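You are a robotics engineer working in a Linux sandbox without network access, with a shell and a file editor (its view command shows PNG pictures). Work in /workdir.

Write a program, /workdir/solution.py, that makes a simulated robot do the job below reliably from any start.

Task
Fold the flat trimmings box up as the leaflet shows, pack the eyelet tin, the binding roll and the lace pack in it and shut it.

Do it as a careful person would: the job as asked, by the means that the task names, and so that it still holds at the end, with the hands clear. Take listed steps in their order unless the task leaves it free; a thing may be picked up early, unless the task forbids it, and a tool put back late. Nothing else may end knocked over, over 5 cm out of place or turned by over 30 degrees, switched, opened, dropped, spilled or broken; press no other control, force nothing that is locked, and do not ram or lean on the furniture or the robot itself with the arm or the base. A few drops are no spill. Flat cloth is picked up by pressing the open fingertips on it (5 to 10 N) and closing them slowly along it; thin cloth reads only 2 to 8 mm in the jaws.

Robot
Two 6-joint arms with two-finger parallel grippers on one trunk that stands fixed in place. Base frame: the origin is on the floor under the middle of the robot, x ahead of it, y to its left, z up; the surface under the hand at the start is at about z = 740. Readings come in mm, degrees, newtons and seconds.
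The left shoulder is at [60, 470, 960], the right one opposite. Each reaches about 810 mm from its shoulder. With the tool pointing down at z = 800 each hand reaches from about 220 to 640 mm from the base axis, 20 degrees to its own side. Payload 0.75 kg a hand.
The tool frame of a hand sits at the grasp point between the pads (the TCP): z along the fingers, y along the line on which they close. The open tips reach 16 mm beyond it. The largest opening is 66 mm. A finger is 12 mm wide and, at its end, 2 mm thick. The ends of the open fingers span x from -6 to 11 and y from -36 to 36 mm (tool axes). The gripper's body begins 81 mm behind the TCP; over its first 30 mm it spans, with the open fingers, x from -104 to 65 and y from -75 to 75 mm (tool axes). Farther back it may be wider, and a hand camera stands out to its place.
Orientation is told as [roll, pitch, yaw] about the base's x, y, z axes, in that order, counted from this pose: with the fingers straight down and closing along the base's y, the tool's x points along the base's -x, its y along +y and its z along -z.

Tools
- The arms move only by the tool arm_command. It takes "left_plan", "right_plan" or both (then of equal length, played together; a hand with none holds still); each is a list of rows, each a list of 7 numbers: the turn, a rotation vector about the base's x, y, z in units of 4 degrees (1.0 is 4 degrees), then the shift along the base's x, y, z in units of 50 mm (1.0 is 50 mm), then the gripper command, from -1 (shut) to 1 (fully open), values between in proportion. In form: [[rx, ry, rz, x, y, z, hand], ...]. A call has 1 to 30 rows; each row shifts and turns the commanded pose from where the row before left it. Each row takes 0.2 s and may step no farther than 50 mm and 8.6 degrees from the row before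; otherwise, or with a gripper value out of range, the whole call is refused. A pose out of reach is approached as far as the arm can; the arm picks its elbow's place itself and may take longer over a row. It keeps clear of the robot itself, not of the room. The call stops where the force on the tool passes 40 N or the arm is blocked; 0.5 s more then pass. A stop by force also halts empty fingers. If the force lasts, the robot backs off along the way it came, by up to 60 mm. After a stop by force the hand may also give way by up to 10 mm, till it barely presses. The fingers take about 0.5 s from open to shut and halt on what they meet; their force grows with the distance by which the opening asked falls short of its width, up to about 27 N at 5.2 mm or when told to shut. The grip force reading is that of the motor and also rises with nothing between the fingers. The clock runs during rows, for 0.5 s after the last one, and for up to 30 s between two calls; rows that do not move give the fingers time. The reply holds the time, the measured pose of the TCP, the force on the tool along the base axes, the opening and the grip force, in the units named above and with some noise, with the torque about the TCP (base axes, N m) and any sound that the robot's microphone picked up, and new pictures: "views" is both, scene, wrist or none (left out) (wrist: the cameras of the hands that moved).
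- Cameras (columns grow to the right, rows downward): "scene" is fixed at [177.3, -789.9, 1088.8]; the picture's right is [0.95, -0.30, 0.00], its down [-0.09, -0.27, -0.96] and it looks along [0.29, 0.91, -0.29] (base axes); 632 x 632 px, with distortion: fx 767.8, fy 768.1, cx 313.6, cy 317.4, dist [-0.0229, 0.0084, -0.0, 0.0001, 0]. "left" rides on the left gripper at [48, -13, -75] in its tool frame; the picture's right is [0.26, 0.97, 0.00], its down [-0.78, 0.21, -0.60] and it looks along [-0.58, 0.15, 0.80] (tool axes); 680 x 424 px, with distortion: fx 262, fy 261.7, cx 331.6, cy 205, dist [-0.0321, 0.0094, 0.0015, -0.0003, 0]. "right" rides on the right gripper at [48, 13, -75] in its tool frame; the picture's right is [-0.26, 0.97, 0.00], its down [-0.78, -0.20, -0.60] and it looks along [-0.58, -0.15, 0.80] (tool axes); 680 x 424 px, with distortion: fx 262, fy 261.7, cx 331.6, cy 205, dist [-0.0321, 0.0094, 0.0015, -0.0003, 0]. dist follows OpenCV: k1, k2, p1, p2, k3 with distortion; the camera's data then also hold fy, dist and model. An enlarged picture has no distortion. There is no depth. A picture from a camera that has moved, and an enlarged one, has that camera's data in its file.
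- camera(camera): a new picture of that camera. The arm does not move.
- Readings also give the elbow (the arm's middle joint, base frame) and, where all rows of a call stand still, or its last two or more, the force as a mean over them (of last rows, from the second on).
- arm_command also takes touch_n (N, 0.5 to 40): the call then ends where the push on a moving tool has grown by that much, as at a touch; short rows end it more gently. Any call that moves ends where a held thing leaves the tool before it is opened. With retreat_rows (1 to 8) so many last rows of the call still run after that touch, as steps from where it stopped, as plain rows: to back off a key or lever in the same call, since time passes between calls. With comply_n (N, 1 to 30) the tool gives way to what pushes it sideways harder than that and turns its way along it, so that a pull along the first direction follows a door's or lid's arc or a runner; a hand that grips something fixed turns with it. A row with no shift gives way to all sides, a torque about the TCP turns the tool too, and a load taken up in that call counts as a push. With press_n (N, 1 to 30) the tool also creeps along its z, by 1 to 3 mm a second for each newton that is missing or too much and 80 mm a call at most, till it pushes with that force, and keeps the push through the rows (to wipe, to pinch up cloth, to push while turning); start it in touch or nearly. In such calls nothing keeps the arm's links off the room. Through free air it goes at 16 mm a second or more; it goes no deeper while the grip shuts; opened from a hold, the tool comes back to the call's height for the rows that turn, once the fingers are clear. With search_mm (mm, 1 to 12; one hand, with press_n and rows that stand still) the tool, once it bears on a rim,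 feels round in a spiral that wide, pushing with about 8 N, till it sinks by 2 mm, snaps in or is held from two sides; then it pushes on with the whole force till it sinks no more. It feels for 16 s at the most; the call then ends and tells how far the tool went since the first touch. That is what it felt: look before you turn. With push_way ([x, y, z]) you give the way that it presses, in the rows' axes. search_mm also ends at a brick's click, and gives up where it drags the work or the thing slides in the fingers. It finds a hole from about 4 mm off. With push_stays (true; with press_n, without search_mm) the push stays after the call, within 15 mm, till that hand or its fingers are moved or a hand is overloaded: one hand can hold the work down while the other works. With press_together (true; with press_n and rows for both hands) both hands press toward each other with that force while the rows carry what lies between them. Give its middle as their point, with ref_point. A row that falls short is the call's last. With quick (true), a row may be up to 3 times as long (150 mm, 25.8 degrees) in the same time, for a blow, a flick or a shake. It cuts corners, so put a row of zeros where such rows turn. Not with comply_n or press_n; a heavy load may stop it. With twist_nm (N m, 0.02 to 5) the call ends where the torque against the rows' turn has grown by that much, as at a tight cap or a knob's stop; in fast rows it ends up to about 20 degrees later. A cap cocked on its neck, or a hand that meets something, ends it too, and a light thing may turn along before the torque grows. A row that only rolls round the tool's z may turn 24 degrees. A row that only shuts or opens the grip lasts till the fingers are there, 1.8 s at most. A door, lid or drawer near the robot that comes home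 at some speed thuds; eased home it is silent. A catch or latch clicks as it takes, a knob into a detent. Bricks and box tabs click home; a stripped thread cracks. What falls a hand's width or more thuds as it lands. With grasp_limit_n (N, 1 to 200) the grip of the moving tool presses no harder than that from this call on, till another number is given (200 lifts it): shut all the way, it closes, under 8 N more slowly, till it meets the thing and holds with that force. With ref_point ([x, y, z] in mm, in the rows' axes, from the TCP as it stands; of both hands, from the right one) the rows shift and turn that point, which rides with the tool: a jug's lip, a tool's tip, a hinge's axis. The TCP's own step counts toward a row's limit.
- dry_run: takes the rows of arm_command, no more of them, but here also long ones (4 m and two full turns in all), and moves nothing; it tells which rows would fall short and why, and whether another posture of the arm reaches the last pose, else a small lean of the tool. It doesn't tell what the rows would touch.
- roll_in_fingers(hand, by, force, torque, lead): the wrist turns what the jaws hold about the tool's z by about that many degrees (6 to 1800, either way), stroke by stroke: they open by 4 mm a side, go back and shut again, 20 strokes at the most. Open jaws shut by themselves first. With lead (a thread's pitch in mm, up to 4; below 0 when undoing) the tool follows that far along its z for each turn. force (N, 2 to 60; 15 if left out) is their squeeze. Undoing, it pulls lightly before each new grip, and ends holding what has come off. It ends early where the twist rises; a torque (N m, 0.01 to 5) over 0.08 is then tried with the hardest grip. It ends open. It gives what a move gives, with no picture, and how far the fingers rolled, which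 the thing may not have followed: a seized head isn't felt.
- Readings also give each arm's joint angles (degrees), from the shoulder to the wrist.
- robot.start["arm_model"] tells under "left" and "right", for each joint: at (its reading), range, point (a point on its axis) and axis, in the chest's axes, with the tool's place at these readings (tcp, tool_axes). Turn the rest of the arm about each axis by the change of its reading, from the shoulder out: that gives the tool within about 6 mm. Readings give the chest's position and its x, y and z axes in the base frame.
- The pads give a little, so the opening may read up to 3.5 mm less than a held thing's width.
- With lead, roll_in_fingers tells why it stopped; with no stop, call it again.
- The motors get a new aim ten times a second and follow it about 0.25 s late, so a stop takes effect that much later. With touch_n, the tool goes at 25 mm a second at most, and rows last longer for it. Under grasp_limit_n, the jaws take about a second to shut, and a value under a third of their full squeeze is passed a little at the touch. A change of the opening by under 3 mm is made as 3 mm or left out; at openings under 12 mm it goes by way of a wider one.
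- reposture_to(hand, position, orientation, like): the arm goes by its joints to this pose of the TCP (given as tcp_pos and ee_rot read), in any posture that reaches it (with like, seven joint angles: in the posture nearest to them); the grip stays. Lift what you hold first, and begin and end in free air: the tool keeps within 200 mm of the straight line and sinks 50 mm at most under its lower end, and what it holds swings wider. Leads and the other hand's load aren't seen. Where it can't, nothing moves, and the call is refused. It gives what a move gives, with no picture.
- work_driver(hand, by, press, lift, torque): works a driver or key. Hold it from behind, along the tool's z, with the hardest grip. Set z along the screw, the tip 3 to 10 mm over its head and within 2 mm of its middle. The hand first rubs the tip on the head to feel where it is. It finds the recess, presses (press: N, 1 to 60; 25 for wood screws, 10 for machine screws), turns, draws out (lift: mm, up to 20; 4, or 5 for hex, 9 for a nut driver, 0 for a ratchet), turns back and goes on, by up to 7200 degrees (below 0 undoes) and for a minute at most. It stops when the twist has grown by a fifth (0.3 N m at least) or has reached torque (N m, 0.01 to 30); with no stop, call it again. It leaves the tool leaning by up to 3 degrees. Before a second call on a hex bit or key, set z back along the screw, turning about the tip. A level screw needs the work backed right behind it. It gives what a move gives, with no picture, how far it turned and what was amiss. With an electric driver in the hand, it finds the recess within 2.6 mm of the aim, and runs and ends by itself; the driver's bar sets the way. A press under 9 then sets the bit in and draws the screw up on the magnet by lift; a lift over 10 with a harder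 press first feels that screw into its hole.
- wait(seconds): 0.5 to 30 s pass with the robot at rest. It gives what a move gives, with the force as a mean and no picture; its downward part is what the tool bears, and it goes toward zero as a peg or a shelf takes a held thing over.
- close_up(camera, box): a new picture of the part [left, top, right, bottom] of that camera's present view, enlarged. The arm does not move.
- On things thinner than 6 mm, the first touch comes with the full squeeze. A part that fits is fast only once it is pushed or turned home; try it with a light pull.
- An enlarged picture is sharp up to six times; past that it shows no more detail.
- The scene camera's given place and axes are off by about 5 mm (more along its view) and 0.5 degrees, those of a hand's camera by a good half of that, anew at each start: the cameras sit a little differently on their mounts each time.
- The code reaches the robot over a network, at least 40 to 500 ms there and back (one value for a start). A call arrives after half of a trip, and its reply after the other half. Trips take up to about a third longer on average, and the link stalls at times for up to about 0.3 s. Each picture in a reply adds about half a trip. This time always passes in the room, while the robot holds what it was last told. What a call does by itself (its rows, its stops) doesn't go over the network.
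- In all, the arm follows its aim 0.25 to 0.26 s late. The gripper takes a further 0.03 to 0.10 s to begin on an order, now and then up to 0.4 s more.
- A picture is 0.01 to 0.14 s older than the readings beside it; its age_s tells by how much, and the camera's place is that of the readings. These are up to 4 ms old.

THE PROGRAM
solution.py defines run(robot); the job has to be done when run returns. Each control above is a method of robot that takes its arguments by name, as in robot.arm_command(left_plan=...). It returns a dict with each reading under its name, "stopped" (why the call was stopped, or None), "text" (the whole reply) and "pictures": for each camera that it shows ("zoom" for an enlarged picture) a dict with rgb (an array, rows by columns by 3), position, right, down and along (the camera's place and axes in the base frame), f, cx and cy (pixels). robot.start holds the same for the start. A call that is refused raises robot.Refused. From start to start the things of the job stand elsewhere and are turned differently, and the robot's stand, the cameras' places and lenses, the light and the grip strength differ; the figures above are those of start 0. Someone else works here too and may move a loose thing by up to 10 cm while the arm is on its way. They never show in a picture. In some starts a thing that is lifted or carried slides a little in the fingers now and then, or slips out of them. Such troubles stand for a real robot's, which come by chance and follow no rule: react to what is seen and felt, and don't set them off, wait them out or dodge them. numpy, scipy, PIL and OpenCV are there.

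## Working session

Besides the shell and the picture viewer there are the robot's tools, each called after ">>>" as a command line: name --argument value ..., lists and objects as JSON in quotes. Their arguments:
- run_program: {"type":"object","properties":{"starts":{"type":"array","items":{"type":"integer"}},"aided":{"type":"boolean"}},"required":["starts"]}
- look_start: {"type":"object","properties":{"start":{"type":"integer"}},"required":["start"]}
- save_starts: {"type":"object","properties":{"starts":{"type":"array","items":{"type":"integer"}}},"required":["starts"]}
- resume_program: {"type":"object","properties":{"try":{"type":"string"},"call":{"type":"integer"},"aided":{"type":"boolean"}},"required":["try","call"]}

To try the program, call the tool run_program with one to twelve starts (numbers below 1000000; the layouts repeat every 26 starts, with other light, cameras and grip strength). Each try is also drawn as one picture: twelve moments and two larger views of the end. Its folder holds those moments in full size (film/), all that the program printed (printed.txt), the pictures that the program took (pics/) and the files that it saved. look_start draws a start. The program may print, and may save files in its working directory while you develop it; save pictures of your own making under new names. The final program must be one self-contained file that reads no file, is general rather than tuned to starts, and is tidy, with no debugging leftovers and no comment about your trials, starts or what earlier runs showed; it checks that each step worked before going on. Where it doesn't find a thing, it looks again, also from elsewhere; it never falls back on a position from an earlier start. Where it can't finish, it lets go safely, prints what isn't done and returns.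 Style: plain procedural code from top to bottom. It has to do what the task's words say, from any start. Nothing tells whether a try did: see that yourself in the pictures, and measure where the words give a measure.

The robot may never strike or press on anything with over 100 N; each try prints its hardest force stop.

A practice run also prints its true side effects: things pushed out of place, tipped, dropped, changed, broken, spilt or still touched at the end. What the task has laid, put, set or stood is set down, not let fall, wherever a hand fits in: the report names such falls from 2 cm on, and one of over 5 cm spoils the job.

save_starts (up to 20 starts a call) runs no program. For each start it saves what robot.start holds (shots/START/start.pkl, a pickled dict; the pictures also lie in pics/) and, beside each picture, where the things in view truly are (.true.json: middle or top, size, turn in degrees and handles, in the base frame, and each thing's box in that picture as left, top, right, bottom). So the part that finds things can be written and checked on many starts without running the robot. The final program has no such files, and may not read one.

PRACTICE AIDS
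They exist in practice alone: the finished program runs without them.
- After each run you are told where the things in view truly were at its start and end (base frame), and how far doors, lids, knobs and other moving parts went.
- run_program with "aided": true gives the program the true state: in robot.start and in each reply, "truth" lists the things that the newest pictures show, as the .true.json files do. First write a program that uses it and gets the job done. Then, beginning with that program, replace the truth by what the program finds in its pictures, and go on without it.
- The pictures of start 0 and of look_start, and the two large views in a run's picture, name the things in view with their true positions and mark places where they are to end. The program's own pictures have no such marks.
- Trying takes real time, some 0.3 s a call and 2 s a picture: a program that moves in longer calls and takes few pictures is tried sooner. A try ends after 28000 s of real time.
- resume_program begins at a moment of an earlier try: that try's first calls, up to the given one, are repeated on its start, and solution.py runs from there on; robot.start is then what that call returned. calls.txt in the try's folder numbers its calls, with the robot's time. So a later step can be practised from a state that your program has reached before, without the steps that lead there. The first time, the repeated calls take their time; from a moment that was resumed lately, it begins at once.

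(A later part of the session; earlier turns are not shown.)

```bash
cd /workdir; cat dev/lib5.py
```

```text
import pickle, time
import numpy as np
import cv2
from scipy.spatial.transform import Rotation as Rot
np.set_printoptions(precision=1, suppress=True, linewidth=250)
R0 = np.diag([-1.0, 1.0, -1.0]); RT = np.array([[0, 0, 1.], [0, 1, 0], [-1, 0, 0]])
SIDE = {'left': 1, 'right': -1}; OTHER = {'left': 'right', 'right': 'left'}
UP = np.array([0, 0, 1.]); TIP = np.array([2.5, 0, 16]); ZERO = np.zeros(3)
KP = np.radians([55, 250, 250, 40, 90, 40.])
QLO = np.array([-170, -100, 0, -175, 8, -174.]); QHI = np.array([170, 69, 175, 175, 125, 174.])
class S: pass
norm = np.linalg.norm
def sin(a): return np.sin(np.radians(a))
def cos(a): return np.cos(np.radians(a))
def unit(v): return np.asarray(v, float) / norm(v)
def azim(d): return np.degrees(np.arctan2(d[1], d[0]))
def rv(R): return np.degrees(cv2.Rodrigues(R)[0][:, 0])
def rm(v): return cv2.Rodrigues(np.radians(np.array(v, float)))[0]
def rx(a): return rm([a, 0, 0])
def ry(a): return rm([0, a, 0])
def rz(a): return rm([0, 0, a])
def shoulder(h): return np.array([60, 470 * SIDE[h], 960.])
def fk(h, q):
    A = rz(q[0]); F = A @ ry(q[1] + q[2] - 90); R = F @ rx(q[3]) @ ry(q[4]) @ rx(q[5]) @ RT
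    return shoulder(h) + A @ ry(q[1]) @ [59.55, 0, 300] + 300 * F[:, 0] + 199.7 * R[:, 2], R
def ik(h, p, R):
    w = p - 199.7 * R[:, 2] - shoulder(h)
    a = azim(w); d = norm(w); L = np.hypot(59.55, 300)
    el = np.degrees(np.arcsin(w[2] / d)); d = min(d, 605)
    al = np.degrees(np.arccos((L * L + d * d - 9e4) / (2 * L * d))); be = np.degrees(np.arccos((9e4 + d * d - L * L) / (600 * d)))
    q2 = 90 - el - al - 11.227; q3 = be - el + 90 - q2
    M = (rz(a) @ ry(be - el)).T @ R @ RT.T
    return np.array([a, q2, q3, np.degrees(np.arctan2(M[1, 0], -M[2, 0])), np.degrees(np.arccos(np.clip(M[0, 0], -1, 1))), np.degrees(np.arctan2(M[0, 1], M[0, 2]))])
def read_q(h, r=None):
    r = r or S.r
    return ik(h, np.array(r[h + '_tcp_pos']), Rot.from_euler('xyz', r[h + '_ee_rot'], degrees=True).as_matrix() @ R0)
def pose(h, r=None):
    p, R = fk(h, read_q(h, r) + S.off[h]); return p + R @ TIP, R
def q_for(h, p, R): return ik(h, np.array(p, float) - R @ TIP, R) - S.off[h]
def margin(h, p, R):
    q = q_for(h, p, R)
    if norm(fk(h, q + S.off[h])[0] + R @ TIP - p) > 0.5: return -99
    return min((q - QLO).min(), (QHI - q).min())
def arm(h, q):
    A = rz(q[0]); F = A @ ry(q[1] + q[2] - 90); G = F @ rx(q[3]); p, R = fk(h, q)
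    sh = shoulder(h); el = sh + A @ ry(q[1]) @ [59.55, 0, 300]; wr = el + 300 * F[:, 0]
    ax = np.array([A[:, 2], A[:, 1], A[:, 1], F[:, 0], G[:, 1], R[:, 2]]); o = np.array([sh, sh, el, wr, wr, wr])
    lever = lambda c: np.cross(ax, c - o) / 1000
    g = -9.81 * (0.8 * lever(sh + A @ ry(q[1]) @ [20, 0, 210])[:, 2] * [0, 1, 0, 0, 0, 0] + 0.6 * lever(el + 170 * F[:, 0])[:, 2] * [0, 1, 1, 0, 0, 0] + lever(wr + 80 * R[:, 2] - 10 * R[:, 0])[:, 2])
    return lever(p + R @ TIP), g * [0, 0.125, 0.125, 0.6, 0.45, 1.0], np.array([0.1, 0.15 + 0.083 * abs(g[1]), 0.43, 0.17, 0.2, 0.15])
def stiffness(h):
    J = arm(h, read_q(h))[0]; return np.linalg.inv(J.T @ np.diag(1 / np.degrees(KP)) @ J) / 1000
def call(name, **kw):
    r = getattr(S.robot, name)(**kw); S.n += 1
    if 'left_tcp_pos' in r: S.r = r
    if 'truth' in r and r.get('pictures'): S.truth = list({t['name']: t for t in S.truth + r['truth']}.values())
    return r
def save(): pickle.dump({k: v for k, v in vars(S).items() if k[0] != '_' and k not in ('robot', 'r')}, open('state%d.pkl' % S.n, 'wb'))
def init(robot, state=None):
    S.robot = robot; S.r = robot.start; S.n = 0; S.truth = S.r.get('truth')
    if state:
        for k, v in pickle.load(open(state, 'rb')).items(): setattr(S, k, v)
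        return
    S.qc = {}; S.goal = {}; S.bias = {h: np.zeros(6) for h in SIDE}; S.gap = {h: 66 for h in SIDE}; truebox()
    for h in SIDE:
        p = np.round(S.r[h + '_tcp_pos']); call('reposture_to', hand=h, position=list(p), orientation=[0, 0, 0])
        S.qc[h] = ik(h, p, R0); S.goal[h] = [*pose(h), ZERO]
def go(paths, step=25, rest=0, turn=6, views='none', **kw):
    """paths: hand -> list of (tip, orientation, gap, force); None keeps the last value"""
    m = len(next(iter(paths.values()))); rows = {h: [] for h in paths}
    qm = {h: read_q(h) for h in paths}; sg = {}
    for h in paths:
        J, sag, play = arm(h, qm[h])
        sg[h] = np.clip((S.qc[h] - S.bias[h] + sag - qm[h] - J @ S.goal[h][2] / KP) / play, -1, 1)
    for i in range(m):
        seg = {}
        for h, path in paths.items():
            p, R, g, F = (tuple(path[i]) + (None,) * 4)[:4]; p0, Ra, F0 = S.goal[h]
            seg[h] = (p0, Ra, F0, p0 if p is None else np.array(p, float), Ra if R is None else R, S.gap[h] if g is None else g, F0 if F is None else np.array(F, float))
        n = max(1, *[int(np.ceil(max(norm(p - p0) / step, norm(rv(R @ Ra.T)) / turn, norm(F - F0) / 6))) for p0, Ra, F0, p, R, g, F in seg.values()])
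        for k in range(1, n + 1):
            C = {}
            for h, (p0, Ra, F0, p, R, g, F) in seg.items():
                pk, Rk = p0 + (p - p0) * k / n, rm(rv(R @ Ra.T) * k / n) @ Ra
                q = q_for(h, pk, Rk); J, sag, play = arm(h, q)
                f = F0 + (F - F0) * k / n
                if f[2] < -3.5: sg[h] = np.clip((q - q_for(h, p0 + (p - p0) * (k - 1) / n, rm(rv(R @ Ra.T) * (k - 1) / n) @ Ra)) / 0.12, -1, 1)
                else: sg[h] = np.clip(sg[h] + (q - qm[h]) / 0.12, -1, 1)
                qm[h] = q
                C[h] = c = q - sag + play * sg[h] + J @ f / KP + S.bias[h]
                if (c < QLO).any() or (c > QHI).any() or margin(h, pk, Rk) < -50: raise RuntimeError('limit %s %s %s' % (h, c, pk))
            P = {h: (fk(h, S.qc[h]), fk(h, C[h])) for h in C}
            d = {h: np.r_[rv(b[1] @ a[1].T) / 4, (b[0] - a[0]) / 50] for h, (a, b) in P.items()}
            parts = max(int(max(norm(x[:3]) / 2.1, norm(x[3:]) / 0.98)) + 1 for x in d.values())
            for h in C: rows[h] += [list(d[h] / parts) + [seg[h][5] / 33 - 1]] * parts; S.qc[h] = C[h]
        for h, (p0, Ra, F0, p, R, g, F) in seg.items(): S.goal[h] = [p, R, F]; S.gap[h] = g
    for h in rows: rows[h] += [[0] * 6 + [S.gap[h] / 33 - 1]] * rest
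    N = len(rows[h])
    for i in range(0, N, 30):
        call('arm_command', views=views if i + 30 >= N else 'none', **{h + '_plan': [[float(x) for x in q] for q in v[i:i + 30]] for h, v in rows.items()}, **kw)
        for k in S.r:
            if 'reach' in k or 'short' in k or 'clear' in k: log('REACH', k, S.r[k]); S.lost |= set(paths)
        for l in S.r['text'].split('\n'):
            if 'sound' in l or 'click' in l: log('SOUND', l)
        if S.r['stopped']:
            log('STOP', S.r['stopped']); S.lost |= set(SIDE)
            for h in SIDE: S.qc[h] = read_q(h) - arm(h, read_q(h))[1]; S.goal[h] = [*pose(h), ZERO]; S.bias[h] = np.zeros(6)
            break
    save()
    return S.r
def move(h, *path, **kw): return go({h: path}, **kw)
def settle(h, n=2, tol=1.2):
    for i in range(n):
        if norm(S.goal[h][0] - pose(h)[0]) < tol: break
        S.bias[h] = S.bias[h] + 0.6 * (q_for(h, *S.goal[h][:2]) - read_q(h)); move(h, ())
def W(u, v, z=0): return S.B[1] @ [u, v, z] + [S.B[0][0], S.B[0][1], 740]
def Lc(p): return S.B[1].T @ (p - [S.B[0][0], S.B[0][1], 740])
def D(u, v, z=0): return S.B[1] @ [u, v, z]
def toward(h, p, tilt=None, daz=0, roll=0):
    d = p - shoulder(h)
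    return rz(azim(d) + daz) @ ry(-np.clip((norm(d[:2]) - 430) / 6.5, 0, 45) if tilt is None else -tilt) @ rz(roll) @ R0
def hand(e, lean, t, along=0, flip=1):
    """closing along e; body leans toward e by lean and toward t by along; the camera is on t's side unless flip is -1"""
    z = -(cos(along) * (cos(lean) * UP + sin(lean) * e) + sin(along) * t); y = cos(lean) * e - sin(lean) * UP
    y = y * np.sign(np.cross(y, z) @ t) * flip
    return np.array([np.cross(y, z), y, z]).T
def home(h): return np.array([380, 330 * SIDE[h], 930.])
def travel(h, p, R, g=None, z=870):
    p0, Ra, _ = S.goal[h]; o = OTHER[h]; other = balls(o, *S.goal[o][:2], S.gap[o]); S.bias[h] = np.zeros(6)
    def fit(p, R):
        p = np.r_[p[:2], max(p[2], z)]
        for i in range(30):
            if margin(h, p, R) > 2: break
            p = p + unit((shoulder(h) - p) * [1, 1, 0]) * 6
        return p
    a, b = fit(p0, Ra), fit(p, R); move(h, (a, Ra, None, ZERO), step=20) if h in S.lost else None
    if h in S.lost:
        S.lost.discard(h); c, Rc = fk(h, q_for(h, a + 10 * UP, Ra)); c = np.round(c); S.qc[h] = ik(h, c, Rc)
        call('reposture_to', hand=h, position=list(c), orientation=list(Rot.from_matrix(Rc @ R0).as_euler('xyz', degrees=True)), like=list(np.insert(S.qc[h], 2, 0)))
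    qa, qb = q_for(h, a, Ra), q_for(h, b, R); qh = q_for(h, home(h), R0); best = None
    for back in (0, 0.1, 0.2, 0.4, 0.7, 1):
        Q = [qa] + [q + back * (qh - q) * [1, 1, 1, 0, 0, 0] for q in (qa, qb)] + [qb]; path = [(a, Ra, None, ZERO)]
        for q0, q1 in zip(Q, Q[1:]):
            n = int(abs(q1 - q0).max() / 10 + 0.99)
            for k in range(1, n + 1):
                t, Rk = fk(h, q0 + (q1 - q0) * k / n + S.off[h]); path.append((t + Rk @ TIP, Rk, g))
        room = [apart(balls(h, *x[:2], max(S.gap[h], g or 0)), other) for x in path]
        score = min(min(room) - min(20, room[0] - 2, room[-1] - 2), min(x[0][2] for x in path) - z + 12)
        if best is None or score > best[0]: best = score, path, min(room)
        if score >= 0: break
    score, path, room = best
    if min(room, apart(balls(h, p, R, S.gap[h] if g is None else g), other)) < 0: raise RuntimeError('hands would meet %s' % room)
    move(h, *path, (p, R, g), step=35, turn=8)
def park(h):
    p = np.array([380, 330 * SIDE[h], 930.]); travel(h, p, toward(h, p), z=870)
def hold(h, u, v, tilt=None, daz=0, roll=0, F=18, z=2.9):
    p = W(u, v, z); R = toward(h, p, tilt, daz, roll); p = p + UP * (6 * abs(R[2, 0]) + 2 * abs(R[2, 1]))
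    travel(h, p + UP * 25, R, 0); move(h, (p, R), (None, None, None, -F * UP), step=6)
def unhold(*hs, up=25):
    go({h: [(pose(h)[0], None, None, ZERO), (pose(h)[0] + UP * up,)] for h in hs}, step=8)
def drag(C, yaw, pts, F=13):
    for h in pts: hold(h, *pts[h], F=F)
    c0, y0 = np.r_[S.B[0], 0], azim(S.B[1][:, 0]); c1 = np.r_[C, 0]; p0 = {h: pose(h)[0] for h in pts}
    def at(h, t): return c0 + (c1 - c0) * t + rz((yaw - y0) * t) @ (p0[h] - c0)
    n = int(max(norm(at(h, 1) - p0[h]) for h in pts) / 12) + 1; push = {h: 3 * unit(at(h, 0.1) - p0[h]) for h in pts}
    for k in range(1, n + 6):
        aim = {h: at(h, min(k / n, 1)) for h in pts}
        go({h: [(aim[h], toward(h, aim[h]), 0, push[h] - F * UP)] for h in pts}, step=6)
        e = {h: (aim[h] - pose(h)[0]) * [1, 1, 0] for h in pts}; line = unit((aim['left'] - aim['right']) * [1, 1, 0]); s = (e['left'] - e['right']) @ line / 2
        if k >= n and max(norm(e[h] - SIDE[h] * s * line) for h in pts) < 3: break
        for h in pts:
            f = (push[h] + 0.6 * stiffness(h) @ (e[h] - SIDE[h] * s * line)) * [1, 1, 0]; push[h] = f * min(1, 8 / norm(f))
    unhold(*pts)
def finger(h, e):
    """inner corner of the fingertip on e's side"""
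    p, R = pose(h); return p + R[:, 1] * np.sign(R[:, 1] @ e) * S.r[h + '_finger_gap'] / 2
def mid(c, R, e, gap): return c - R[:, 1] * np.sign(R[:, 1] @ e) * gap / 2
# ---- development only
def log(*a): print(*a, file=open('log.txt', 'a'))
def truebox():
    c = [t for t in S.truth if t['name'] == 'flat trimmings box']
    if c:
        y = c[0]['yaw']; S.m = 1 if abs(y) < 90 else -1
        S.B = (np.array(c[0]['centre'][:2]), rz(y) @ np.diag([S.m, 1, 1]))
def angle(name): return ([t['now'] for t in S.truth if t['name'][19:] == name] + [0])[0]
def look(): call('camera', camera='scene'); truebox(); save()
def wait(s): call('wait', seconds=s); save()
def sh(tag, h=None, see=True):
    if see: call('camera', camera='scene'); save()
    B0 = S.B; truebox(); T = {t['name'][19:]: t for t in S.truth}
    ang = ' '.join('%s=%.0f' % (''.join(w[0] for w in k.split()), t['now']) for k, t in T.items() if 'now' in t and abs(t['now']) > 1.4)
    box = np.ravel([t['centre'] + [t['yaw'], t['tilt']] for t in S.truth if t['name'] == 'flat trimmings box']).astype(int)
    if h:
        P, R = pose(h); g = S.r[h + '_finger_gap']
        log(S.n, tag, h[0], Lc(P + R[:, 1] * g / 2), Lc(P - R[:, 1] * g / 2) if g > 1 else '', 'err', Lc(P) - Lc(S.goal[h][0]), 'g', g, S.r[h + '_gripper_force'], ang, box)
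    else: log(S.n, tag, ang, box)
    S.B = B0
def balls(h, p, R, gap):
    q = q_for(h, p, R); t = p - R @ TIP; L = []
    for s in (1, -1):
        L += [(2.5, s * (gap / 2 + 2), 12, 5), (0, s * (gap / 2 + 7), -10, 11), (-4, s * (gap / 2 + 12), -35, 17), (-6, s * (gap / 2 + 15), -62, 20), (0, s * 28, -95, 24), (0, s * 56, -95, 22)]
    L += [(0, 0, -95, 24), (-80, 0, -112, 31), (-40, 0, -128, 18), (50, -13 * SIDE[h], -80, 18), (0, 0, -135, 34), (0, 0, -170, 32), (0, 0, -200, 30)]
    L = np.array(L, float); L[:, :3] = L[:, :3] @ R.T + t
    el = shoulder(h) + rz(q[0]) @ ry(q[1]) @ [59.55, 0, 300]; wr = t - 199.7 * R[:, 2]
    return np.r_[L, [np.r_[wr + (el - wr) * k, 28] for k in (.15, .3, .5, .7)]]
def apart(A, B): return (norm(A[:, None, :3] - B[:, :3], axis=2) - A[:, None, 3] - B[:, 3]).min()
def clear(): return round(apart(*[balls(h, *pose(h), S.r[h + '_finger_gap']) for h in SIDE]))
S.off = {'left': np.array([-0.8, 1.0, -1.5, 2.1, 1.6, 0.5]), 'right': np.array([-0.2, -0.4, 0.8, 1.0, -1.1, 2.8])}
def squeeze(h, O, e, t, w, along=0, flip=1, top=-24, N=20, limit=8, a=13, see=False):
    gap = min(w + a + 7, 65)
    def about(c, lean, g, shut=None):
        R = hand(e, lean, t, along, flip); return mid(c, R, -e, g), R, shut
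    c = O - a * e + (2.9 + 6 * sin(along)) * UP; high = c + (gap * sin(7) - 2.9) * UP
    travel(h, *about(high + 22 * UP, 7, gap, gap), z=830); move(h, about(high + 5 * UP, 7, gap), step=5); settle(h)
    move(h, about(high, 7, gap), (None, None, None, -10 * UP), (), (), step=3); table = finger(h, e)[2]
    move(h, about(c, 2.6, gap), about(c, -2, gap), (None, None, None, -N * UP), (), turn=2.5); c = finger(h, -e)
    level = -2 + np.degrees((finger(h, e)[2] - table) / gap); log('level', level, table, c[2])
    move(h, about(c, level, gap), (), turn=2.5); sh('pressed', h, False)
    move(h, *[about(c + e * max(0, d - 7) * 0.6, level + 0.04 * d, gap - min(d, 7 + (d - 7) * 0.6), gap - d) for d in (3.5, 7, 10.5, 14)], (), ()); sh('closed', h, False)
    move(h, (None, None, 0), (), (), grasp_limit_n=limit)
    g = S.r[h + '_finger_gap']; c = finger(h, -e); sh('shut', h, False); a = g - w
    for l in np.linspace(0, top, 7)[1:]: move(h, about(c, l, a * cos(l) + np.sqrt(w * w - (a * sin(l)) ** 2)), turn=3); sh('leaned', h, see)
    g = S.r[h + '_finger_gap']; c = finger(h, -e)
    move(h, about(c, top, g + 8, g + 8), (None, None, None, ZERO), about(c + 15 * UP, top, g + 8), grasp_limit_n=200)
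    return g
def pinch_fold(h, O, e, t, w, along=0, flip=1, top=-8, N=20, a=1, limit=9, far=-44, strokes=3):
    gap = w + a + 8
    def about(c, lean, g, shut=None):
        R = hand(e, lean, t, along, flip); return mid(c, R, -e, g), R, shut
    c = O - a * e + (2.9 + 6 * sin(along)) * UP; high = c + (gap * sin(8) - 2.9) * UP
    travel(h, *about(high + 22 * UP, 8, gap, gap), z=830); move(h, about(high + 5 * UP, 8, gap), step=5); settle(h)
    move(h, about(high, 8, gap), (None, None, None, -10 * UP), (), (), step=3); table = finger(h, e)[2]
    move(h, about(c, 3.2, gap), about(c, -2, gap), (None, None, None, -N * UP), (), turn=2.5); c = finger(h, -e)
    level = -2 + np.degrees((finger(h, e)[2] - table) / gap); log('level', level, table, c[2])
    for stroke in range(strokes):
        move(h, about(c, level, gap), (), turn=5); g = gap
        while g > 3:
            g = max(g - 6, 3); move(h, about(c, level, g, g), (), grasp_limit_n=15)
            if S.r[h + '_finger_gap'] > g + 2: break
        g = S.r[h + '_finger_gap']
        move(h, about(c, level, g, 0), (), (), grasp_limit_n=limit); g = S.r[h + '_finger_gap']
        move(h, *[about(c, l, g - 2 * l / far) for l in np.linspace(0, far, 4)[1:]], (), turn=3); sh('leaned', h)
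        move(h, about(c, far, gap, gap), (), grasp_limit_n=200); level = -1
    move(h, about(c, -10, gap), (None, None, None, ZERO), about(c + 55 * UP, 0, gap), step=12); sh('rest')
def crank(h, at, angles, push=1.0, slope=0.02, most=9):
    """at(a) -> tip, orientation, way of pushing"""
    last = angles[0]
    for a in angles:
        p, R, n = at(a); push += slope * (a - last); last = a
        for again in range(3):
            move(h, (p, R, None, push * n), step=5); lag = (p - pose(h)[0]) @ n
            push = np.clip(push + 0.7 * lag / (n @ np.linalg.inv(stiffness(h)) @ n), 0, most)
            if S.verbose: sh((a, round(push, 1)), h)
            if lag < 7: break
        else: log('stalled', a); break
    return push
def sweeper(O, e, R, gap, along, radii):
    def at(a):
        r = np.interp(a, *radii); n = cos(a) * UP - sin(a) * e
        return mid(O + r * (cos(a) * e + sin(a) * UP) + 1.45 * (UP - n) + 6 * sin(along) * abs(n[2]) * UP, R, e, gap), R, n
    return at
def glide(h, p, R=None, step=6, gain=0.6):
    p0 = S.goal[h][0]; n = int(norm(p - p0) / step + 0.99)
    for k in range(1, n + 1):
        S.bias[h] = S.bias[h] + gain * (q_for(h, *S.goal[h][:2]) - read_q(h)); move(h, (p0 + (p - p0) * k / n, R), step=3)
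        if S.verbose: sh('glide', h, False)
S.verbose = 0; S.lost = set()
def scoop(h, O, e, R, w, gap, along):
    def c(r, z): return mid(O + r * e + (z + 6 * sin(along)) * UP, R, e, gap)
    travel(h, c(w + 25, 12), R, gap, z=790); move(h, (c(w + 19, 5), R), step=3); glide(h, c(w + 7, 3)); glide(h, c(w - 5, 3))
def room(h, p, R, gap=0):
    if margin(h, p, R) < -50: return -50
    q = q_for(h, p, R); mine = balls(h, p, R, gap); o = OTHER[h]; body = mine[12:]
    return min(65 - q[1], q[4] - 17, 120 - q[4], 168 - abs(q[5]), 168 - abs(q[3]), (apart(mine, balls(o, *S.goal[o][:2], S.gap[o])) - 8) / 2, (body[:, 2] - body[:, 3]).min() - 760)
def choose(h, poses, options, enough=4):
    scores = [min(room(h, *x) for x in poses(*o)) for o in options]
    k = int(np.argmax(np.minimum(scores, enough))); log('choose', options[k], round(scores[k], 1)); return options[k]
def fold_side(h, s, spot, top=146):
    e = D(s, 0); t = D(0, s); v = -48 if s < 0 else 25
    if abs(angle(sname(s, 'side'))) < 8:
        O = W(91.5 * s, v)
        along, flip = choose(h, lambda a, f: [(O + 15 * e + 12 * UP, hand(e, l, t, a, f), 60) for l in (3, -28)], [(a, 1) for a in (10, 15, 20, 25, 30)])
        log(squeeze(h, O, e, t, 43.2, along, flip, -30)); look()
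    O = W(91.5 * s, v * 0.7); travel(h, O + 70 * e + 60 * UP, hand(e, 20, t, 0 if s < 0 else 35), 30, z=800)
    hold(OTHER[h], *spot, F=20)
    rad = ([0, 30, 60, 130], [37, 36, 30, 27])
    lean, along, flip = choose(h, lambda l, a, f: [(mid(O + 68 * e + 8 * UP, hand(e, l, t, a, f), e, 30), hand(e, l, t, a, f), 30)] + [sweeper(O, e, hand(e, l, t, a, f), 30, a, rad)(x)[:2] + (30,) for x in (10, 90, top)], [(l, a, f) for l in (25, 20) for a in (0, 10, -10, 20, 25, 30, 35, 40) for f in (1, -1)])
    R = hand(e, lean, t, along, flip); scoop(h, O, e, R, 43.2, 30, abs(along))
    at = sweeper(O, e, R, 30, abs(along), rad)
    f = crank(h, at, [8, 18, 30, 45, 60, 75, 90, 105, 118, 130, 140, top - 4, top, top]); wait(5); sh(('top', round(f, 1)), h)
    move(h, *[at(a)[:2] + (None, ZERO) for a in (130, 110, 90, 75)], (at(75)[0] + 35 * UP,), step=8); look(); sh('rest', None, False)
def sname(s, what): return ('left ' if s * S.m < 0 else 'right ') + what
def grab(h, s, v, F=0, leans=(0, 10, 20, 25, 30, 35, 40)):
    p = W(91.5 * s, v, 20); e = D(s, 0); t = D(0, SIDE[h] * S.m)
    along, flip = choose(h, lambda a, f: [(p, hand(e, 0, t, a, f), 26)], [(a, f) for a in leans for f in (-1, 1)], 6)
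    R = hand(e, 0, t, along, flip)
    travel(h, p + 45 * UP + e, R, 26, z=830); settle(h); move(h, (p, R), step=8); move(h, (None, None, 0), (), (), (None, None, None, -F * UP))
def let_go(h): move(h, (pose(h)[0], None, None, ZERO), (None, None, 26), (), (pose(h)[0] + 50 * UP,), step=12)
def fold_ear(h, s, end, top=138):
    out = D(0, end); inw = D(-s, 0); r = 38 if end > 0 else 44
    name = sname(s, 'front ear' if end < 0 else 'back ear')
    def at(a, R):
        n = cos(a) * inw - sin(a) * out; over = max(0, 0.15 + 0.25 * abs(R[:, 1] @ n) - R[:, 2] @ n)
        return W(91.5 * s, 65.7 * end, 15) + r * (cos(a) * out + sin(a) * inw) - (1.5 + 6 * abs(R[:, 0] @ n) + 2 * abs(R[:, 1] @ n) + 22 * over) * n, R, n
    along, lean, flip = choose(h, lambda a, l, f: [at(x, hand(out, l, -inw, a, f))[:2] for x in (-20, 45, 90, top)], [(a, l, f) for a in (20, 14, -20, -25, -30, -35) for l in (15, 5, 25, 35) for f in (1, -1)], 2)
    R = hand(out, lean, -inw, along, flip); a0 = min(angle(name), 0) - 14
    travel(h, at(a0, R)[0] - 40 * R[:, 2], R, 0, z=830); move(h, at(a0, R)[:2], step=8)
    f = crank(h, lambda a: at(a, R), [*range(0, top - 5, 12), top, top], 0.3, 0.003, 4); wait(4); sh(('top', round(f, 1)), h)
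    move(h, *[at(a, R)[:2] + (None, ZERO) for a in (115, 95, 70)], (at(70, R)[0] - 45 * R[:, 2],), step=8); sh('rest', h)
def carry(h, C, yaw):
    p0, Ra = pose(h); c0, y0 = np.r_[S.B[0], 0], azim(S.B[1][:, 1]) - 90; c1 = np.r_[C, 0]; Ra = S.goal[h][1]; p0[2] = S.goal[h][0][2]
    n = int(max(norm(c1 - c0) / 15, abs(yaw - y0) / 5)) + 1
    move(h, *[(c0 + (c1 - c0) * t + rz((yaw - y0) * t) @ (p0 - c0), rz((yaw - y0) * t) @ Ra, 0, ZERO) for t in np.linspace(0, 1, n + 1)], step=10, turn=3); settle(h)
def follow(h, path, axes, most=6, gain=0.7):
    F = ZERO; A = np.array(axes)
    for p, R, g, push, tag in path:
        move(h, (p, R, g, F + push), step=5, turn=4)
        if S.r['stopped']: return False
        F = F + gain * A.T @ np.linalg.solve(A @ np.linalg.inv(stiffness(h)) @ A.T, A @ (p - pose(h)[0])); F = F * min(1, most / norm(F))
        if S.verbose: sh((tag, (S.B[1].T @ F).round(1), (S.B[1].T @ S.r[h + '_wrist_force']).round(1)), h)
    return True
def fold_panel(h, O, e, t, w, top, spot, name):
    if abs(angle(name)) < 8:
        best = None
        for k in SIDE:
            m = max((min(min(room(k, O + 15 * e + 12 * UP, hand(e, l, t, a, f), 56) for l in (7, -34)), 8) - a / 20, a, f) for a in (0, 10, 20, 30) for f in (1, -1)); 
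            for tt in (t, -t):
                m = max((min(min(room(k, O + 15 * e + 12 * UP, hand(e, l, tt, a, f), 56) for l in (7, -34)), 8) - a / 20, a, f) for a in (0, 10, 20, 30) for f in (1, -1))
                if best is None or m[0] > best[0][0]: best = m, k, tt
        (m, along, flip), k, tt = best; log('squeeze by', k, m, along, flip)
        log(squeeze(k, O, e, tt, w, along, flip, -36, N=26, limit=12, a=7)); park(k); look(); sh('squeezed')
    o = OTHER[h]; rad = ([0, 30, 60, 130], [w - 6, w - 7, w - 10, w - 10]); best = None; keep = S.goal[o]
    for roll in (0, 90 * SIDE[o]):
        p = W(*spot, 3); S.goal[o] = [p, toward(o, p, roll=roll), ZERO]; S.gap[o], g0 = 0, S.gap[o]
        for tt in (t, -t):
          for a in (0, 10, 20, 25, 30, 35):
            for f in (1, -1):
                R = hand(e, 22, tt, a, f)
                m = min([8, room(h, mid(O + (w + 25) * e + 8 * UP, R, e, 30), R, 30)] + [room(h, *sweeper(O, e, R, 30, a, rad)(x)[:2], 30) for x in (90, top)]) - a / 30
                if best is None or m > best[0]: best = m, roll, R, a, f
        S.gap[o] = g0
    S.goal[o] = keep; m, roll, R, along, f = best; log('crank', m, roll, along, f)
    travel(h, O + 70 * e + 60 * UP, R, 30, z=830); hold(o, *spot, F=20, roll=roll)
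    scoop(h, O, e, R, w, 30, along); at = sweeper(O, e, R, 30, along, rad)
    f = crank(h, at, [8, 18, 30, 45, 60, 75, 90, *range(105, top - 4, 12), top - 4, top, top]); wait(3); sh(('top', round(f, 1)), h)
    move(h, *[at(a)[:2] + (None, ZERO) for a in range(top - 20, int(0.62 * top) - 28, -12)], step=8); move(h, (S.goal[h][0] + 40 * UP,)); park(h); unhold(o); park(o); look(); sh('rest', None, False)
def grab_front(h):
    p = W(0, -65.7, 25); e = D(0, -1); t = D(-1, 0)
    along, flip = choose(h, lambda a, f: [(p, hand(e, 0, t, a, f), 30)], [(a, f) for a in (20, 25, 30, 15, 10) for f in (1, -1)], 6)
    R = hand(e, 0, t, along, flip); travel(h, p + 45 * UP, R, 32, z=830); settle(h); move(h, (p, R), step=8); move(h, (None, None, 0), (), (), grasp_limit_n=200)
def release(h): move(h, (pose(h)[0], None, None, ZERO), (None, None, 32), (), (pose(h)[0] + 50 * UP,), step=12)
def press_front(F=20):
    h = 'right'; p = W(0, -65, 46 + 2.5); R = hand(D(0, -1), 40, D(-1, 0), 20, 1)
    travel(h, p + 15 * UP, R, 0, z=820); settle(h); move(h, (p,), (None, None, None, -F * UP), step=5)
def lidpoint(b, l, r, out=0):
    d = lambda a: cos(a) * D(0, 1) + sin(a) * UP
    return W(0, 69, 1.45) + 43.1 * d(b) + r * d(b + l) + out * d(b + l - 90)
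def raise_back():
    h='left'; e=D(0,1); d=lambda a: cos(a)*e+sin(a)*UP
    hold('right',0,-30,roll=-90,F=18)
    def at(b,lean,s,a,f): return lidpoint(b,min(b,8),128.1)+14*d(90-lean),hand(e,lean,D(s,0),a,f)
    o=choose(h,lambda *o:[at(b,12-b*0.5,*o) for b in (0,20,40,58)],[(s,a,f) for a in (0,10,20) for s in (1,-1) for f in (1,-1)],6)
    p,R=at(0,12,*o); travel(h,p-45*R[:,2],R,34,z=830); move(h,(p,R),step=8); move(h,(None,None,0),(),()); sh('pinched',h)
    move(h,*[at(b,12-b*0.5,*o)+(None,1.5*d(b)) for b in (5,10,20,30,40,50,58)],step=12); sh('lifted',h)
    move(h,*[at(b,12-b*0.5,*o)+(None,ZERO) for b in (40,27)],step=12); move(h,(None,None,40),(),(S.goal[h][0]-45*S.goal[h][1][:,2],),step=12); sh('let',h)
    b0=angle('back wall'); l0=angle('lid')
    def at(b,s,a,f):
        l=min(l0+(b-b0)*0.5,10); return lidpoint(b,l,128.1,1.5)-np.interp(b,[b0,60,90],[26,18,10])*d(max(67,b+l)),hand(e,45,D(s,0),a,f)
    o=choose(h,lambda *o:[at(b,*o) for b in (b0,45,65,90)],[(s,a,f) for a in (0,10,20,25) for s in (1,-1) for f in (1,-1)],6)
    p,R=at(b0,*o); travel(h,p+30*e,R,0,z=830); move(h,(p,R),step=8); sh('behind',h)
    for b in (45,60,75,85,92):
        move(h,at(b,*o),step=10); sh(b,h)
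    move(h,*[at(b,*o) for b in (80,65,50)],(at(50,*o)[0]+30*e,),step=12); sh('rest',h); park(h); unhold('right'); park('right'); look()
def shut():
    h='left'; e=D(0,1); d=lambda a: cos(a)*e+sin(a)*UP
    press_front(); b0=angle('back wall'); l0=angle('lid')
    key=np.array([(b0,l0,105),(70,6,100),(85,10,70),(90,18,48),(90,35,45),(90,52,45),(89,68,45)],float)
    def at(k,s,a,f,gap=65):
        b,l,r=[np.interp(k,range(len(key)),x) for x in key.T]; R=hand(e,45,D(s,0),a,f)
        B=lidpoint(b,l,128.1,1.5)-(128.1-r)*d(max(67,b+l))+2*d(b+l-90)*np.clip((135-b-l)/45,0,1)+6*sin(a)*max(-cos(b+l),0)*UP
        return mid(B,R,-e,gap),R,gap
    o=choose(h,lambda *o:[at(k,*o) for k in (0,1,3,6)],[(s,a,f) for a in (0,10,20,25) for s in (1,-1) for f in (1,-1)],6)
    p,R,g=at(0,*o); travel(h,p+30*e,R,g,z=830); move(h,(p,R),step=8); sh('behind',h)
    for k in range(1,7):
        move(h,at(k-0.5,*o),at(k,*o),step=8); settle(h,1); sh(k,h)
SHUT=np.array([(40,0,105),(70,6,100),(85,10,70),(90,18,48),(90,35,45),(90,52,45),(90,68,45),(90,80,45),(90,92,45)],float)
def corner(k,s=1,a=20,f=-1,gap=65):
    e=D(0,1); d=lambda a: cos(a)*e+sin(a)*UP
    b,l,r=[np.interp(k,range(len(SHUT)),x) for x in SHUT.T]; R=hand(e,45,D(s,0),a,f)
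    B=lidpoint(b,l,128.1,1.5)-(128.1-r)*d(max(67,b+l))+2*d(b+l-90)*np.clip((135-b-l)/45,0,1)+6*sin(a)*max(-cos(b+l),0)*UP
    return mid(B,R,-e,gap),R,gap
def flap_at(l,f,r,R):
    e=D(0,1); d=lambda a: cos(a)*e+sin(a)*UP
    return lidpoint(90,l,128.1)+r*d(90+l+f)+3.5*d(l+f),R,-d(l+f)
```

```bash
cd /workdir; for f in p9_dev c1 c2 c3 off t13 e43 e46 e47 e54 e55; do echo "### $f"; cat dev/$f.py; done; cat dev/lg.sh
```

```text
### p9_dev
# ---------------------------------------------------------------- development only
np.set_printoptions(precision=1, suppress=True, linewidth=250)
S.calls = 0; S.truth = {}; S.verbose = 0; S.keep = 0
def note(*a): print(S.calls, *[round(float(x), 1) if isinstance(x, float) else x for x in a], file=open('log.txt', 'a'))
def took(reply):
    if 'truth' in reply and reply.get('pictures'):
        for t in reply['truth']: S.truth[t['name']] = dict(t, call=S.calls)
def save():
    if S.keep: pickle.dump({k: v for k, v in vars(S).items() if k not in ('robot', 'reply')}, open('state%d.pkl' % S.calls, 'wb'))
def restore(robot, path):
    vars(S).update(pickle.load(open(path, 'rb'))); S.robot = robot; S.reply = robot.start
def true_name(name):
    for s, which in WHICH.items():
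        if name.startswith(which): return 'flat trimmings box ' + ('left ' if s * S.mirror < 0 else 'right ') + name[len(which):].replace('wing', 'lid wing')
    return 'flat trimmings box ' + name.replace('flap', 'lid flap')
def true_est():
    b = S.truth['flat trimmings box']; e = {'box': np.array([*b['centre'][:2], b['yaw']])}
    for n in FOLDS: e[n] = np.array([S.truth.get(true_name(n), {}).get('now', 0.0)])
    return e
def short(n): return ''.join(w[0] for w in n.split()) if n not in ('flap', 'far wing') else {'flap': 'fl', 'far wing': 'fwg'}[n]
def trace(h, *a):
    if S.verbose:
        if S.verbose > 1: call('camera', camera='scene'); save()
        p, R = pose(h); g = opening(h); e = true_est()
        note(h[0], *a, in_box(p + R[:, 1] * g / 2), in_box(p - R[:, 1] * g / 2) if g > 1 else '', 'err', in_box(p) - in_box(S.goal[h][0]), 'g', g,
             ' '.join('%s=%.0f' % (short(n), e[n][0]) for n in FOLDS if S.verbose > 1 and abs(e[n][0] - angle(n)) > 1.5), e['box'] if S.verbose > 1 else '')
### c1
def aimed(h, target, az, zenith, distance, spin):
    """Tip and tool axes with which the hand's camera, so far from the target, sees it just past the fingers."""
    e = rz(az) @ [1, 0, 0]
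    R = grip(e, zenith, rz(-90 * SIDE[h]) @ -e) @ rz(spin) @ ry(14)
    return target + distance * swing(e, 90 - zenith) + R @ (TIP - [48, -13 * SIDE[h], -75]), R
def begin(robot):
    S.robot, S.reply, S.clicks, S.mirror = robot, robot.start, 0, 1
    S.command, S.goal, S.bias, S.gap, S.lost = {}, {}, {}, {h: 66 for h in HANDS}, set()
    S.est = {'box': np.array([440., 0, 0]), **{n: np.zeros(1) for n in FOLDS}, **{h + ' joints': np.zeros(6) for h in HANDS}}
    took(robot.start)
    for h in HANDS: command_joints(h, read_joints(h))
### c2
VIEWS=[(480,260,180,12,400,90),(440,60,170,10,340,0),(440,100,180,25,300,-90),(440,60,90,20,300,140),(420,120,-120,30,280,90),(440,60,200,35,330,90),(440,60,70,45,300,60),(440,60,70,45,300,-60),(440,30,100,35,400,0)]
def view_pose(h,x,y,az,zen,d,spin): return aimed(h,np.array([x,y*SIDE[h],TABLE]),az*SIDE[h],zen,d,spin*SIDE[h])
def run(robot):
    begin(robot); shots=[]
    def snap(c):
        r=call('camera',camera=c); shots.append(dict(r['pictures'][c],camera=c,reply={k:v for k,v in r.items() if k not in ('pictures','text')},last={k:v for k,v in S.reply.items() if k not in ('pictures','text')}))
    for h in HANDS: travel(h,*view_pose(h,*VIEWS[-1]),height=900)
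    for h in HANDS:
        for v in VIEWS:
            travel(h,*view_pose(h,*v),height=860); move(h,STAY,STAY); snap(h)
    snap('scene')
    pickle.dump((shots,S.truth),open('shots.pkl','wb')); note('done',time.process_time(),list(shots[-1]['reply'])[:8])
### c3
def proj(c,P,p,A):
    q=(P-p)@A.T; return q[:,:2]/q[:,2:]*[c['f'],c['fy']]+[c['cx'],c['cy']]
def run(robot):
    begin(robot); shots=[]
    S.est['left joints']=np.array([-0.8, 1.0, -1.5, 2.1, 1.6, 0.5]); S.est['right joints']=np.array([-0.2, -0.4, 0.8, 1.0, -1.1, 2.8])
    for h in HANDS: S.goal[h]=[*pose(h),ZERO]
    lens={c:call('camera',camera=c)['pictures'][c] for c in ('scene','left','right')}
    S.est.update(true_est()); P=box_points(); target=(P.min(0)+P.max(0))/2
    for az,zen,d,spin in ((105,35,400,0),(150,20,360,20)):
      for h in HANDS:
        travel(h,*aimed(h,target+[0,25*SIDE[h],0],az*SIDE[h],zen,d,spin*SIDE[h]),66,height=930) if az==105 else travel(h,*aimed(h,target+[0,25*SIDE[h],0],az*SIDE[h],zen,d,70*SIDE[h]),66,height=930)
        move(h,STAY,STAY); p,R=pose(h); c=lens[h]
        A=np.array([[0.26*SIDE[h],0.97,0],[-.78,.21*SIDE[h],-.6],[-.58,.15*SIDE[h],.8]])@R.T
        x=proj(c,P,p+R@([48,-13*SIDE[h],-75]-TIP),A); box=[*np.maximum(x.min(0)-15,0),*np.minimum(x.max(0)+15,[680,424])]
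        r=call('close_up',camera=h,box=[int(b) for b in box]); shots.append(dict(r['pictures']['zoom'],camera=h)); note(h,box,r['pictures']['zoom']['rgb'].shape,p)
        if az==150: travel(h,*aimed(h,target+[0,25*SIDE[h],0],105*SIDE[h],35,400,0),66,height=930)
    c=lens['scene']; x=proj(c,P,c['position'],np.array([c['right'],c['down'],c['along']])); box=[*np.maximum(x.min(0)-15,0),*np.minimum(x.max(0)+15,632)]
    r=call('close_up',camera='scene',box=[int(b) for b in box]); shots.append(dict(r['pictures']['zoom'],camera='scene'))
    pickle.dump((shots,S.truth),open('shots.pkl','wb'))
### off
exec(''.join(open(f).read() for f in ('p1_core.py','p2_box.py','p3_vision.py','p9_dev.py')))
import json
from PIL import Image
def note(*a): print(*a)
def fresh(i):
    st=pickle.load(open(f'../shots/{i}/start.pkl','rb')); S.reply=st; S.lens={}; S.mirror=1
    S.est={'box': np.array([440., 0, 0]), **{n: np.zeros(1) for n in FOLDS}, **{h + ' joints': np.zeros(6) for h in HANDS}, **{c+' camera':np.zeros(6) for c in (*HANDS,'scene')}}
    for c in (*HANDS,'scene'): learn_camera(c,st['pictures'][c])
    return st
def draw(view,est):
    im=cv2.resize(view.picture['rgb'],None,fx=2,fy=2,interpolation=cv2.INTER_CUBIC); e=match_edges(view,est,3)
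    if e:
        for xy,c,f,m in zip(e.xy,e.cut,e.found,e.miss): cv2.circle(im,tuple(int(v*16+4) for v in xy),12,(255,0,0) if not f or abs(m)>1.8 else (0,255,255) if c else (0,255,0),-1,cv2.LINE_AA,3)
    return im
def show(ims,cols,w,out='/tmp/m.png'):
    ims=[cv2.resize(m,(w,int(m.shape[0]*w/m.shape[1])),interpolation=cv2.INTER_AREA) for m in ims]; rows=[ims[i:i+cols] for i in range(0,len(ims),cols)]
    W=np.zeros((sum(max(m.shape[0] for m in r) for r in rows),w*cols,3),np.uint8); y=0
    for r in rows:
        for i,m in enumerate(r): W[y:y+m.shape[0],i*w:i*w+w]=m
        y+=max(m.shape[0] for m in r)
    Image.fromarray(W).save(out)
### t13
exec(open('off.py').read())
np.set_printoptions(precision=2)
for i in (2,3,8,11,14,15):
    st=fresh(i); shots,S.truth=pickle.load(open(f'../runs/084_start{i}/shots.pkl','rb')); t=time.time()
    views=[study(s['camera'],s) for s in shots]; t1=time.time()
    first=[study(c,st['pictures'][c]) for c in (*HANDS,'scene')]
    S.est['box']=search_blank([views[8],views[17],views[18]]); S.mirror=1 if abs(S.est['box'][2])<90 else -1; b0=S.est['box']; t2=time.time()
    est=refine(views,S.est,CALIBRATION,(50,40,30,20,12,7,4,3,3)); t3=time.time()
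    print(i,true_est()['box'],b0,est['box'],'t',round(t1-t,1),round(t2-t1,1),round(t3-t2,1),agreement(views,est))
    for k in CALIBRATION: print('   ',k,est[k]) if k!='box' else 0
    M=[match_edges(v,est,3) for v in views]
    print('    rms',np.array([np.median(abs(e.miss[e.found])) for e in M]),'bias sil',np.median(np.concatenate([e.miss[e.found&~e.cut] for e in M])))
    pickle.dump(est,open(f'/tmp/est{i}.pkl','wb'))
    if i==8: show([draw(v,est) for v in (views[2],views[5],views[16],views[18])],2,960)
### e43
def again(h,s,spot,top,along,flip):
    e = D(s, 0); t = D(0, s); O = W(91.5 * s, -34 if s<0 else 17)
    hold(OTHER[h], *spot, F=20, roll=90*SIDE[OTHER[h]]); R = hand(e, 25, t, along, flip)
    at = sweeper(O, e, R, 30, along, ([0, 30, 60, 130,160], [37, 36, 32, 31,31]))
    travel(h, at(60)[0]+35*UP, R, 30, z=830); move(h, at(60)[:2], step=8)
    f=crank(h, at, [75, 90, 105, 118, 130, 138])
    for F in np.arange(f+2,22,2):
        p,R,n=at(top); move(h,(p,R,None,F*n),()); d=finger(h,e)-O-(1.45+6*sin(along))*UP
        a=np.degrees(np.arctan2(d[2],d@e)+1.45/np.hypot(d[2],d@e)); sh((F,a),h)
        if a>top: break
    wait(4)
    move(h, *[at(a)[:2] + (None, ZERO) for a in (140, 110, 90, 75)], (at(75)[0] + 35 * UP,), step=8); look(); sh('rest', None, False)
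def run(robot):
    init(robot,'/workdir/runs/058_start15/state152.pkl'); truebox(); park('left')
    again('left',1,(-10,-45),156,30,1); park('left')
    fold_ear('left',-1,1,148); look(); fold_ear('left',1,1,148); park('left'); unhold('right'); park('right'); look()
    for s in (1,-1):
        grab('left',s,38,6,(25,20,30,15,10,0)); sh('grabbed','left'); truebox()
        fold_ear('right',s,-1,148); park('right'); let_go('left'); look()
    park('left'); look(); sh('ears')
    log(squeeze('right',W(0,-112.1),D(0,-1),D(-1,0),47.9,20,1,-42,a=9)); look(); sh('sq')
### e46
def run(robot):
    init(robot,'/workdir/runs/070_start15/state344.pkl'); truebox()
    h='right'; e=D(0,-1); t=D(-1,0)
    log(squeeze('right',W(14,-112.1),e,t,47.9,20,1,-40,a=9)); look(); sh('sq')
    c0=angle('wall top')
    travel(h,W(0,-180,45),hand(e,40,t,10),0,z=800); hold('left',0,35,roll=90,F=20); S.verbose=1
    key=np.array([(-6,c0,0,7,45,0,0),(0,c0,0,7,45,0,0),(0,45,4,15,45,0,0),(15,62,6,13,42,0,0),(45,65,6,12,40,10,0),(65,70,8,12,38,30,0),(72,98,10,12,35,48,1),(88,88,10,12,35,46,1),(89,92,35,11,25,44,1),(89,92,52,8,10,42,1),(89,92,62,3,0,42,1)],float)
    def at(k,along=25,flip=1):
        f,c,i,s,lean,gap,F=[np.interp(k,range(len(key)),x) for x in key.T]
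        d=lambda a: cos(a)*e+sin(a)*UP
        f0=max(f,0); n=-d(f0+c+i+90)
        B=W(0,-69,1.45)+43.1*d(f0)+6.7*d(f0+c)+41.2*d(f0+c+i)-s*d(max(f0+c+i,112-lean))+1.8*n+2*e*np.clip((200-f0-c-i)/60,0,1)-min(f,0)*1.5*e+6*sin(along)*max(n[2],0)*UP
        R=hand(e,lean,t,along,flip)
        return mid(B,R,-e,gap),R,gap,-F*UP,(round(f),round(c),round(i))
    p,R=at(0)[:2]; travel(h,p+15*UP+5*e,R,0,z=790); move(h,(p,R),step=6)
    if follow(h,[at(k) for k in [*np.arange(1,10.1,0.5),10]],[e,UP],6):
        move(h,(W(0,-65.7,9),hand(e,0,t,25,1),42,ZERO)); sh('centred',h)
        move(h,(None,None,0),(),(),views='both'); sh('pinched',h)
        move(h,(None,None,0),(),grasp_limit_n=5); sh('light',h)
        move(h,(None,None,30),(),grasp_limit_n=200); sh('open',h); move(h,(pose(h)[0]+60*UP,),step=10,views='both'); sh('released',h)
### e47
def run(robot):
    init(robot,'/workdir/runs/071_start15/state410.pkl'); truebox(); h='right'
    for k in range(4):
        move(h,(None,None,0),(),(),(),(),()); sh('pinched',h)
    log(S.r['text'])
    for k in range(3):
        move(h,(None,None,S.r[h+'_finger_gap']+4),(),(None,None,0),(),(),()); sh('again',h)
    move(h,(None,None,0),(),(),(),grasp_limit_n=4); sh('light',h)
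    move(h,(None,None,30),(),grasp_limit_n=200); sh('open',h); move(h,(pose(h)[0]+60*UP,),step=10,views='both'); sh('released',h)
### e54
def corner(l,r=58,lean=30,gap=65):
    e=D(0,1); R=hand(e,lean,D(1,0),20,-1)
    B=lidpoint(90,l,r,1.5)+6*sin(20)*UP
    return mid(B,R,-e,gap),R,gap,-2*UP
def run(robot):
    init(robot,'/workdir/runs/079_start15/state686.pkl'); truebox(); S.verbose=1
    h='right'
    move('left',corner(48,48,38),corner(48,58),corner(52,58),step=5); sh('out','left')
    p,R=pose(h); R=S.goal[h][1]
    move(h,(p,None,None,ZERO),(p+D(0,-45,30),),step=8); sh('off',h)
    move('left',corner(60),corner(68),step=5); settle('left',1); sh(68,'left')
    R=hand(D(0,-1),45,D(-1,0),20,1)
    move(h,(flap_at(68,30,27,R)[0]+D(0,-10,0),R),flap_at(68,40,26,R)[:2],step=8); sh('near',h)
    F=crank(h,lambda a: flap_at(68,a,26,R),[52,64,76,88,98,106],0.5,0.03,6)
    for l,r,g in ((72,24,64),(76,21,63),(80,17,62)):
        p,R,n=flap_at(l,104,r,R)
        go({'left':[corner(l,gap=g)],h:[(p,R,0,F*n)]},step=4); settle('left',1); sh(l,h); sh(l,'left',False)
    call('camera',camera='right')
    move(h,(None,None,None,ZERO),(pose(h)[0]+D(0,-40,20),),step=8); sh('away',h)
### e55
def run(robot):
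    init(robot,'/workdir/runs/082_start15/state719.pkl'); truebox(); S.verbose=1
    h='right'
    p=W(0,-45,46); R=hand(D(0,-1),25,D(-1,0),20,1)
    move(h,(W(0,-85,100),),(p+45*UP,R),step=8); sh('over',h)
    for z in (25,18,10): move(h,(p+z*UP,None,None,-2*UP),step=4); sh(z,h)
    move(h,(p,),(None,None,None,-6*UP),(),(),step=4); sh('pressed',h)
    move('left',(S.goal['left'][0]+D(0,40,40),None,None,ZERO),step=8); sh('left off',h); wait(5)
    move(h,(None,None,None,ZERO),(pose(h)[0]+60*UP,),step=4); sh('off',h); wait(5); sh('later',h); wait(20); sh('later',h)
    call('camera',camera='right')
cd /workdir; date; cat $(ls -d runs/* | tail -1)/log.txt | sed 's/array//g;s/np.float64//g;s/[lr]fe=[-0-9]* //g;s/[lr]be=[-0-9]* //g;s/[lr]s=[-0-9]* //g;s/fw=[-0-9]* //;s/wt=[-0-9]* //;s/iw=[-0-9]* //' | cut -c1-220
```

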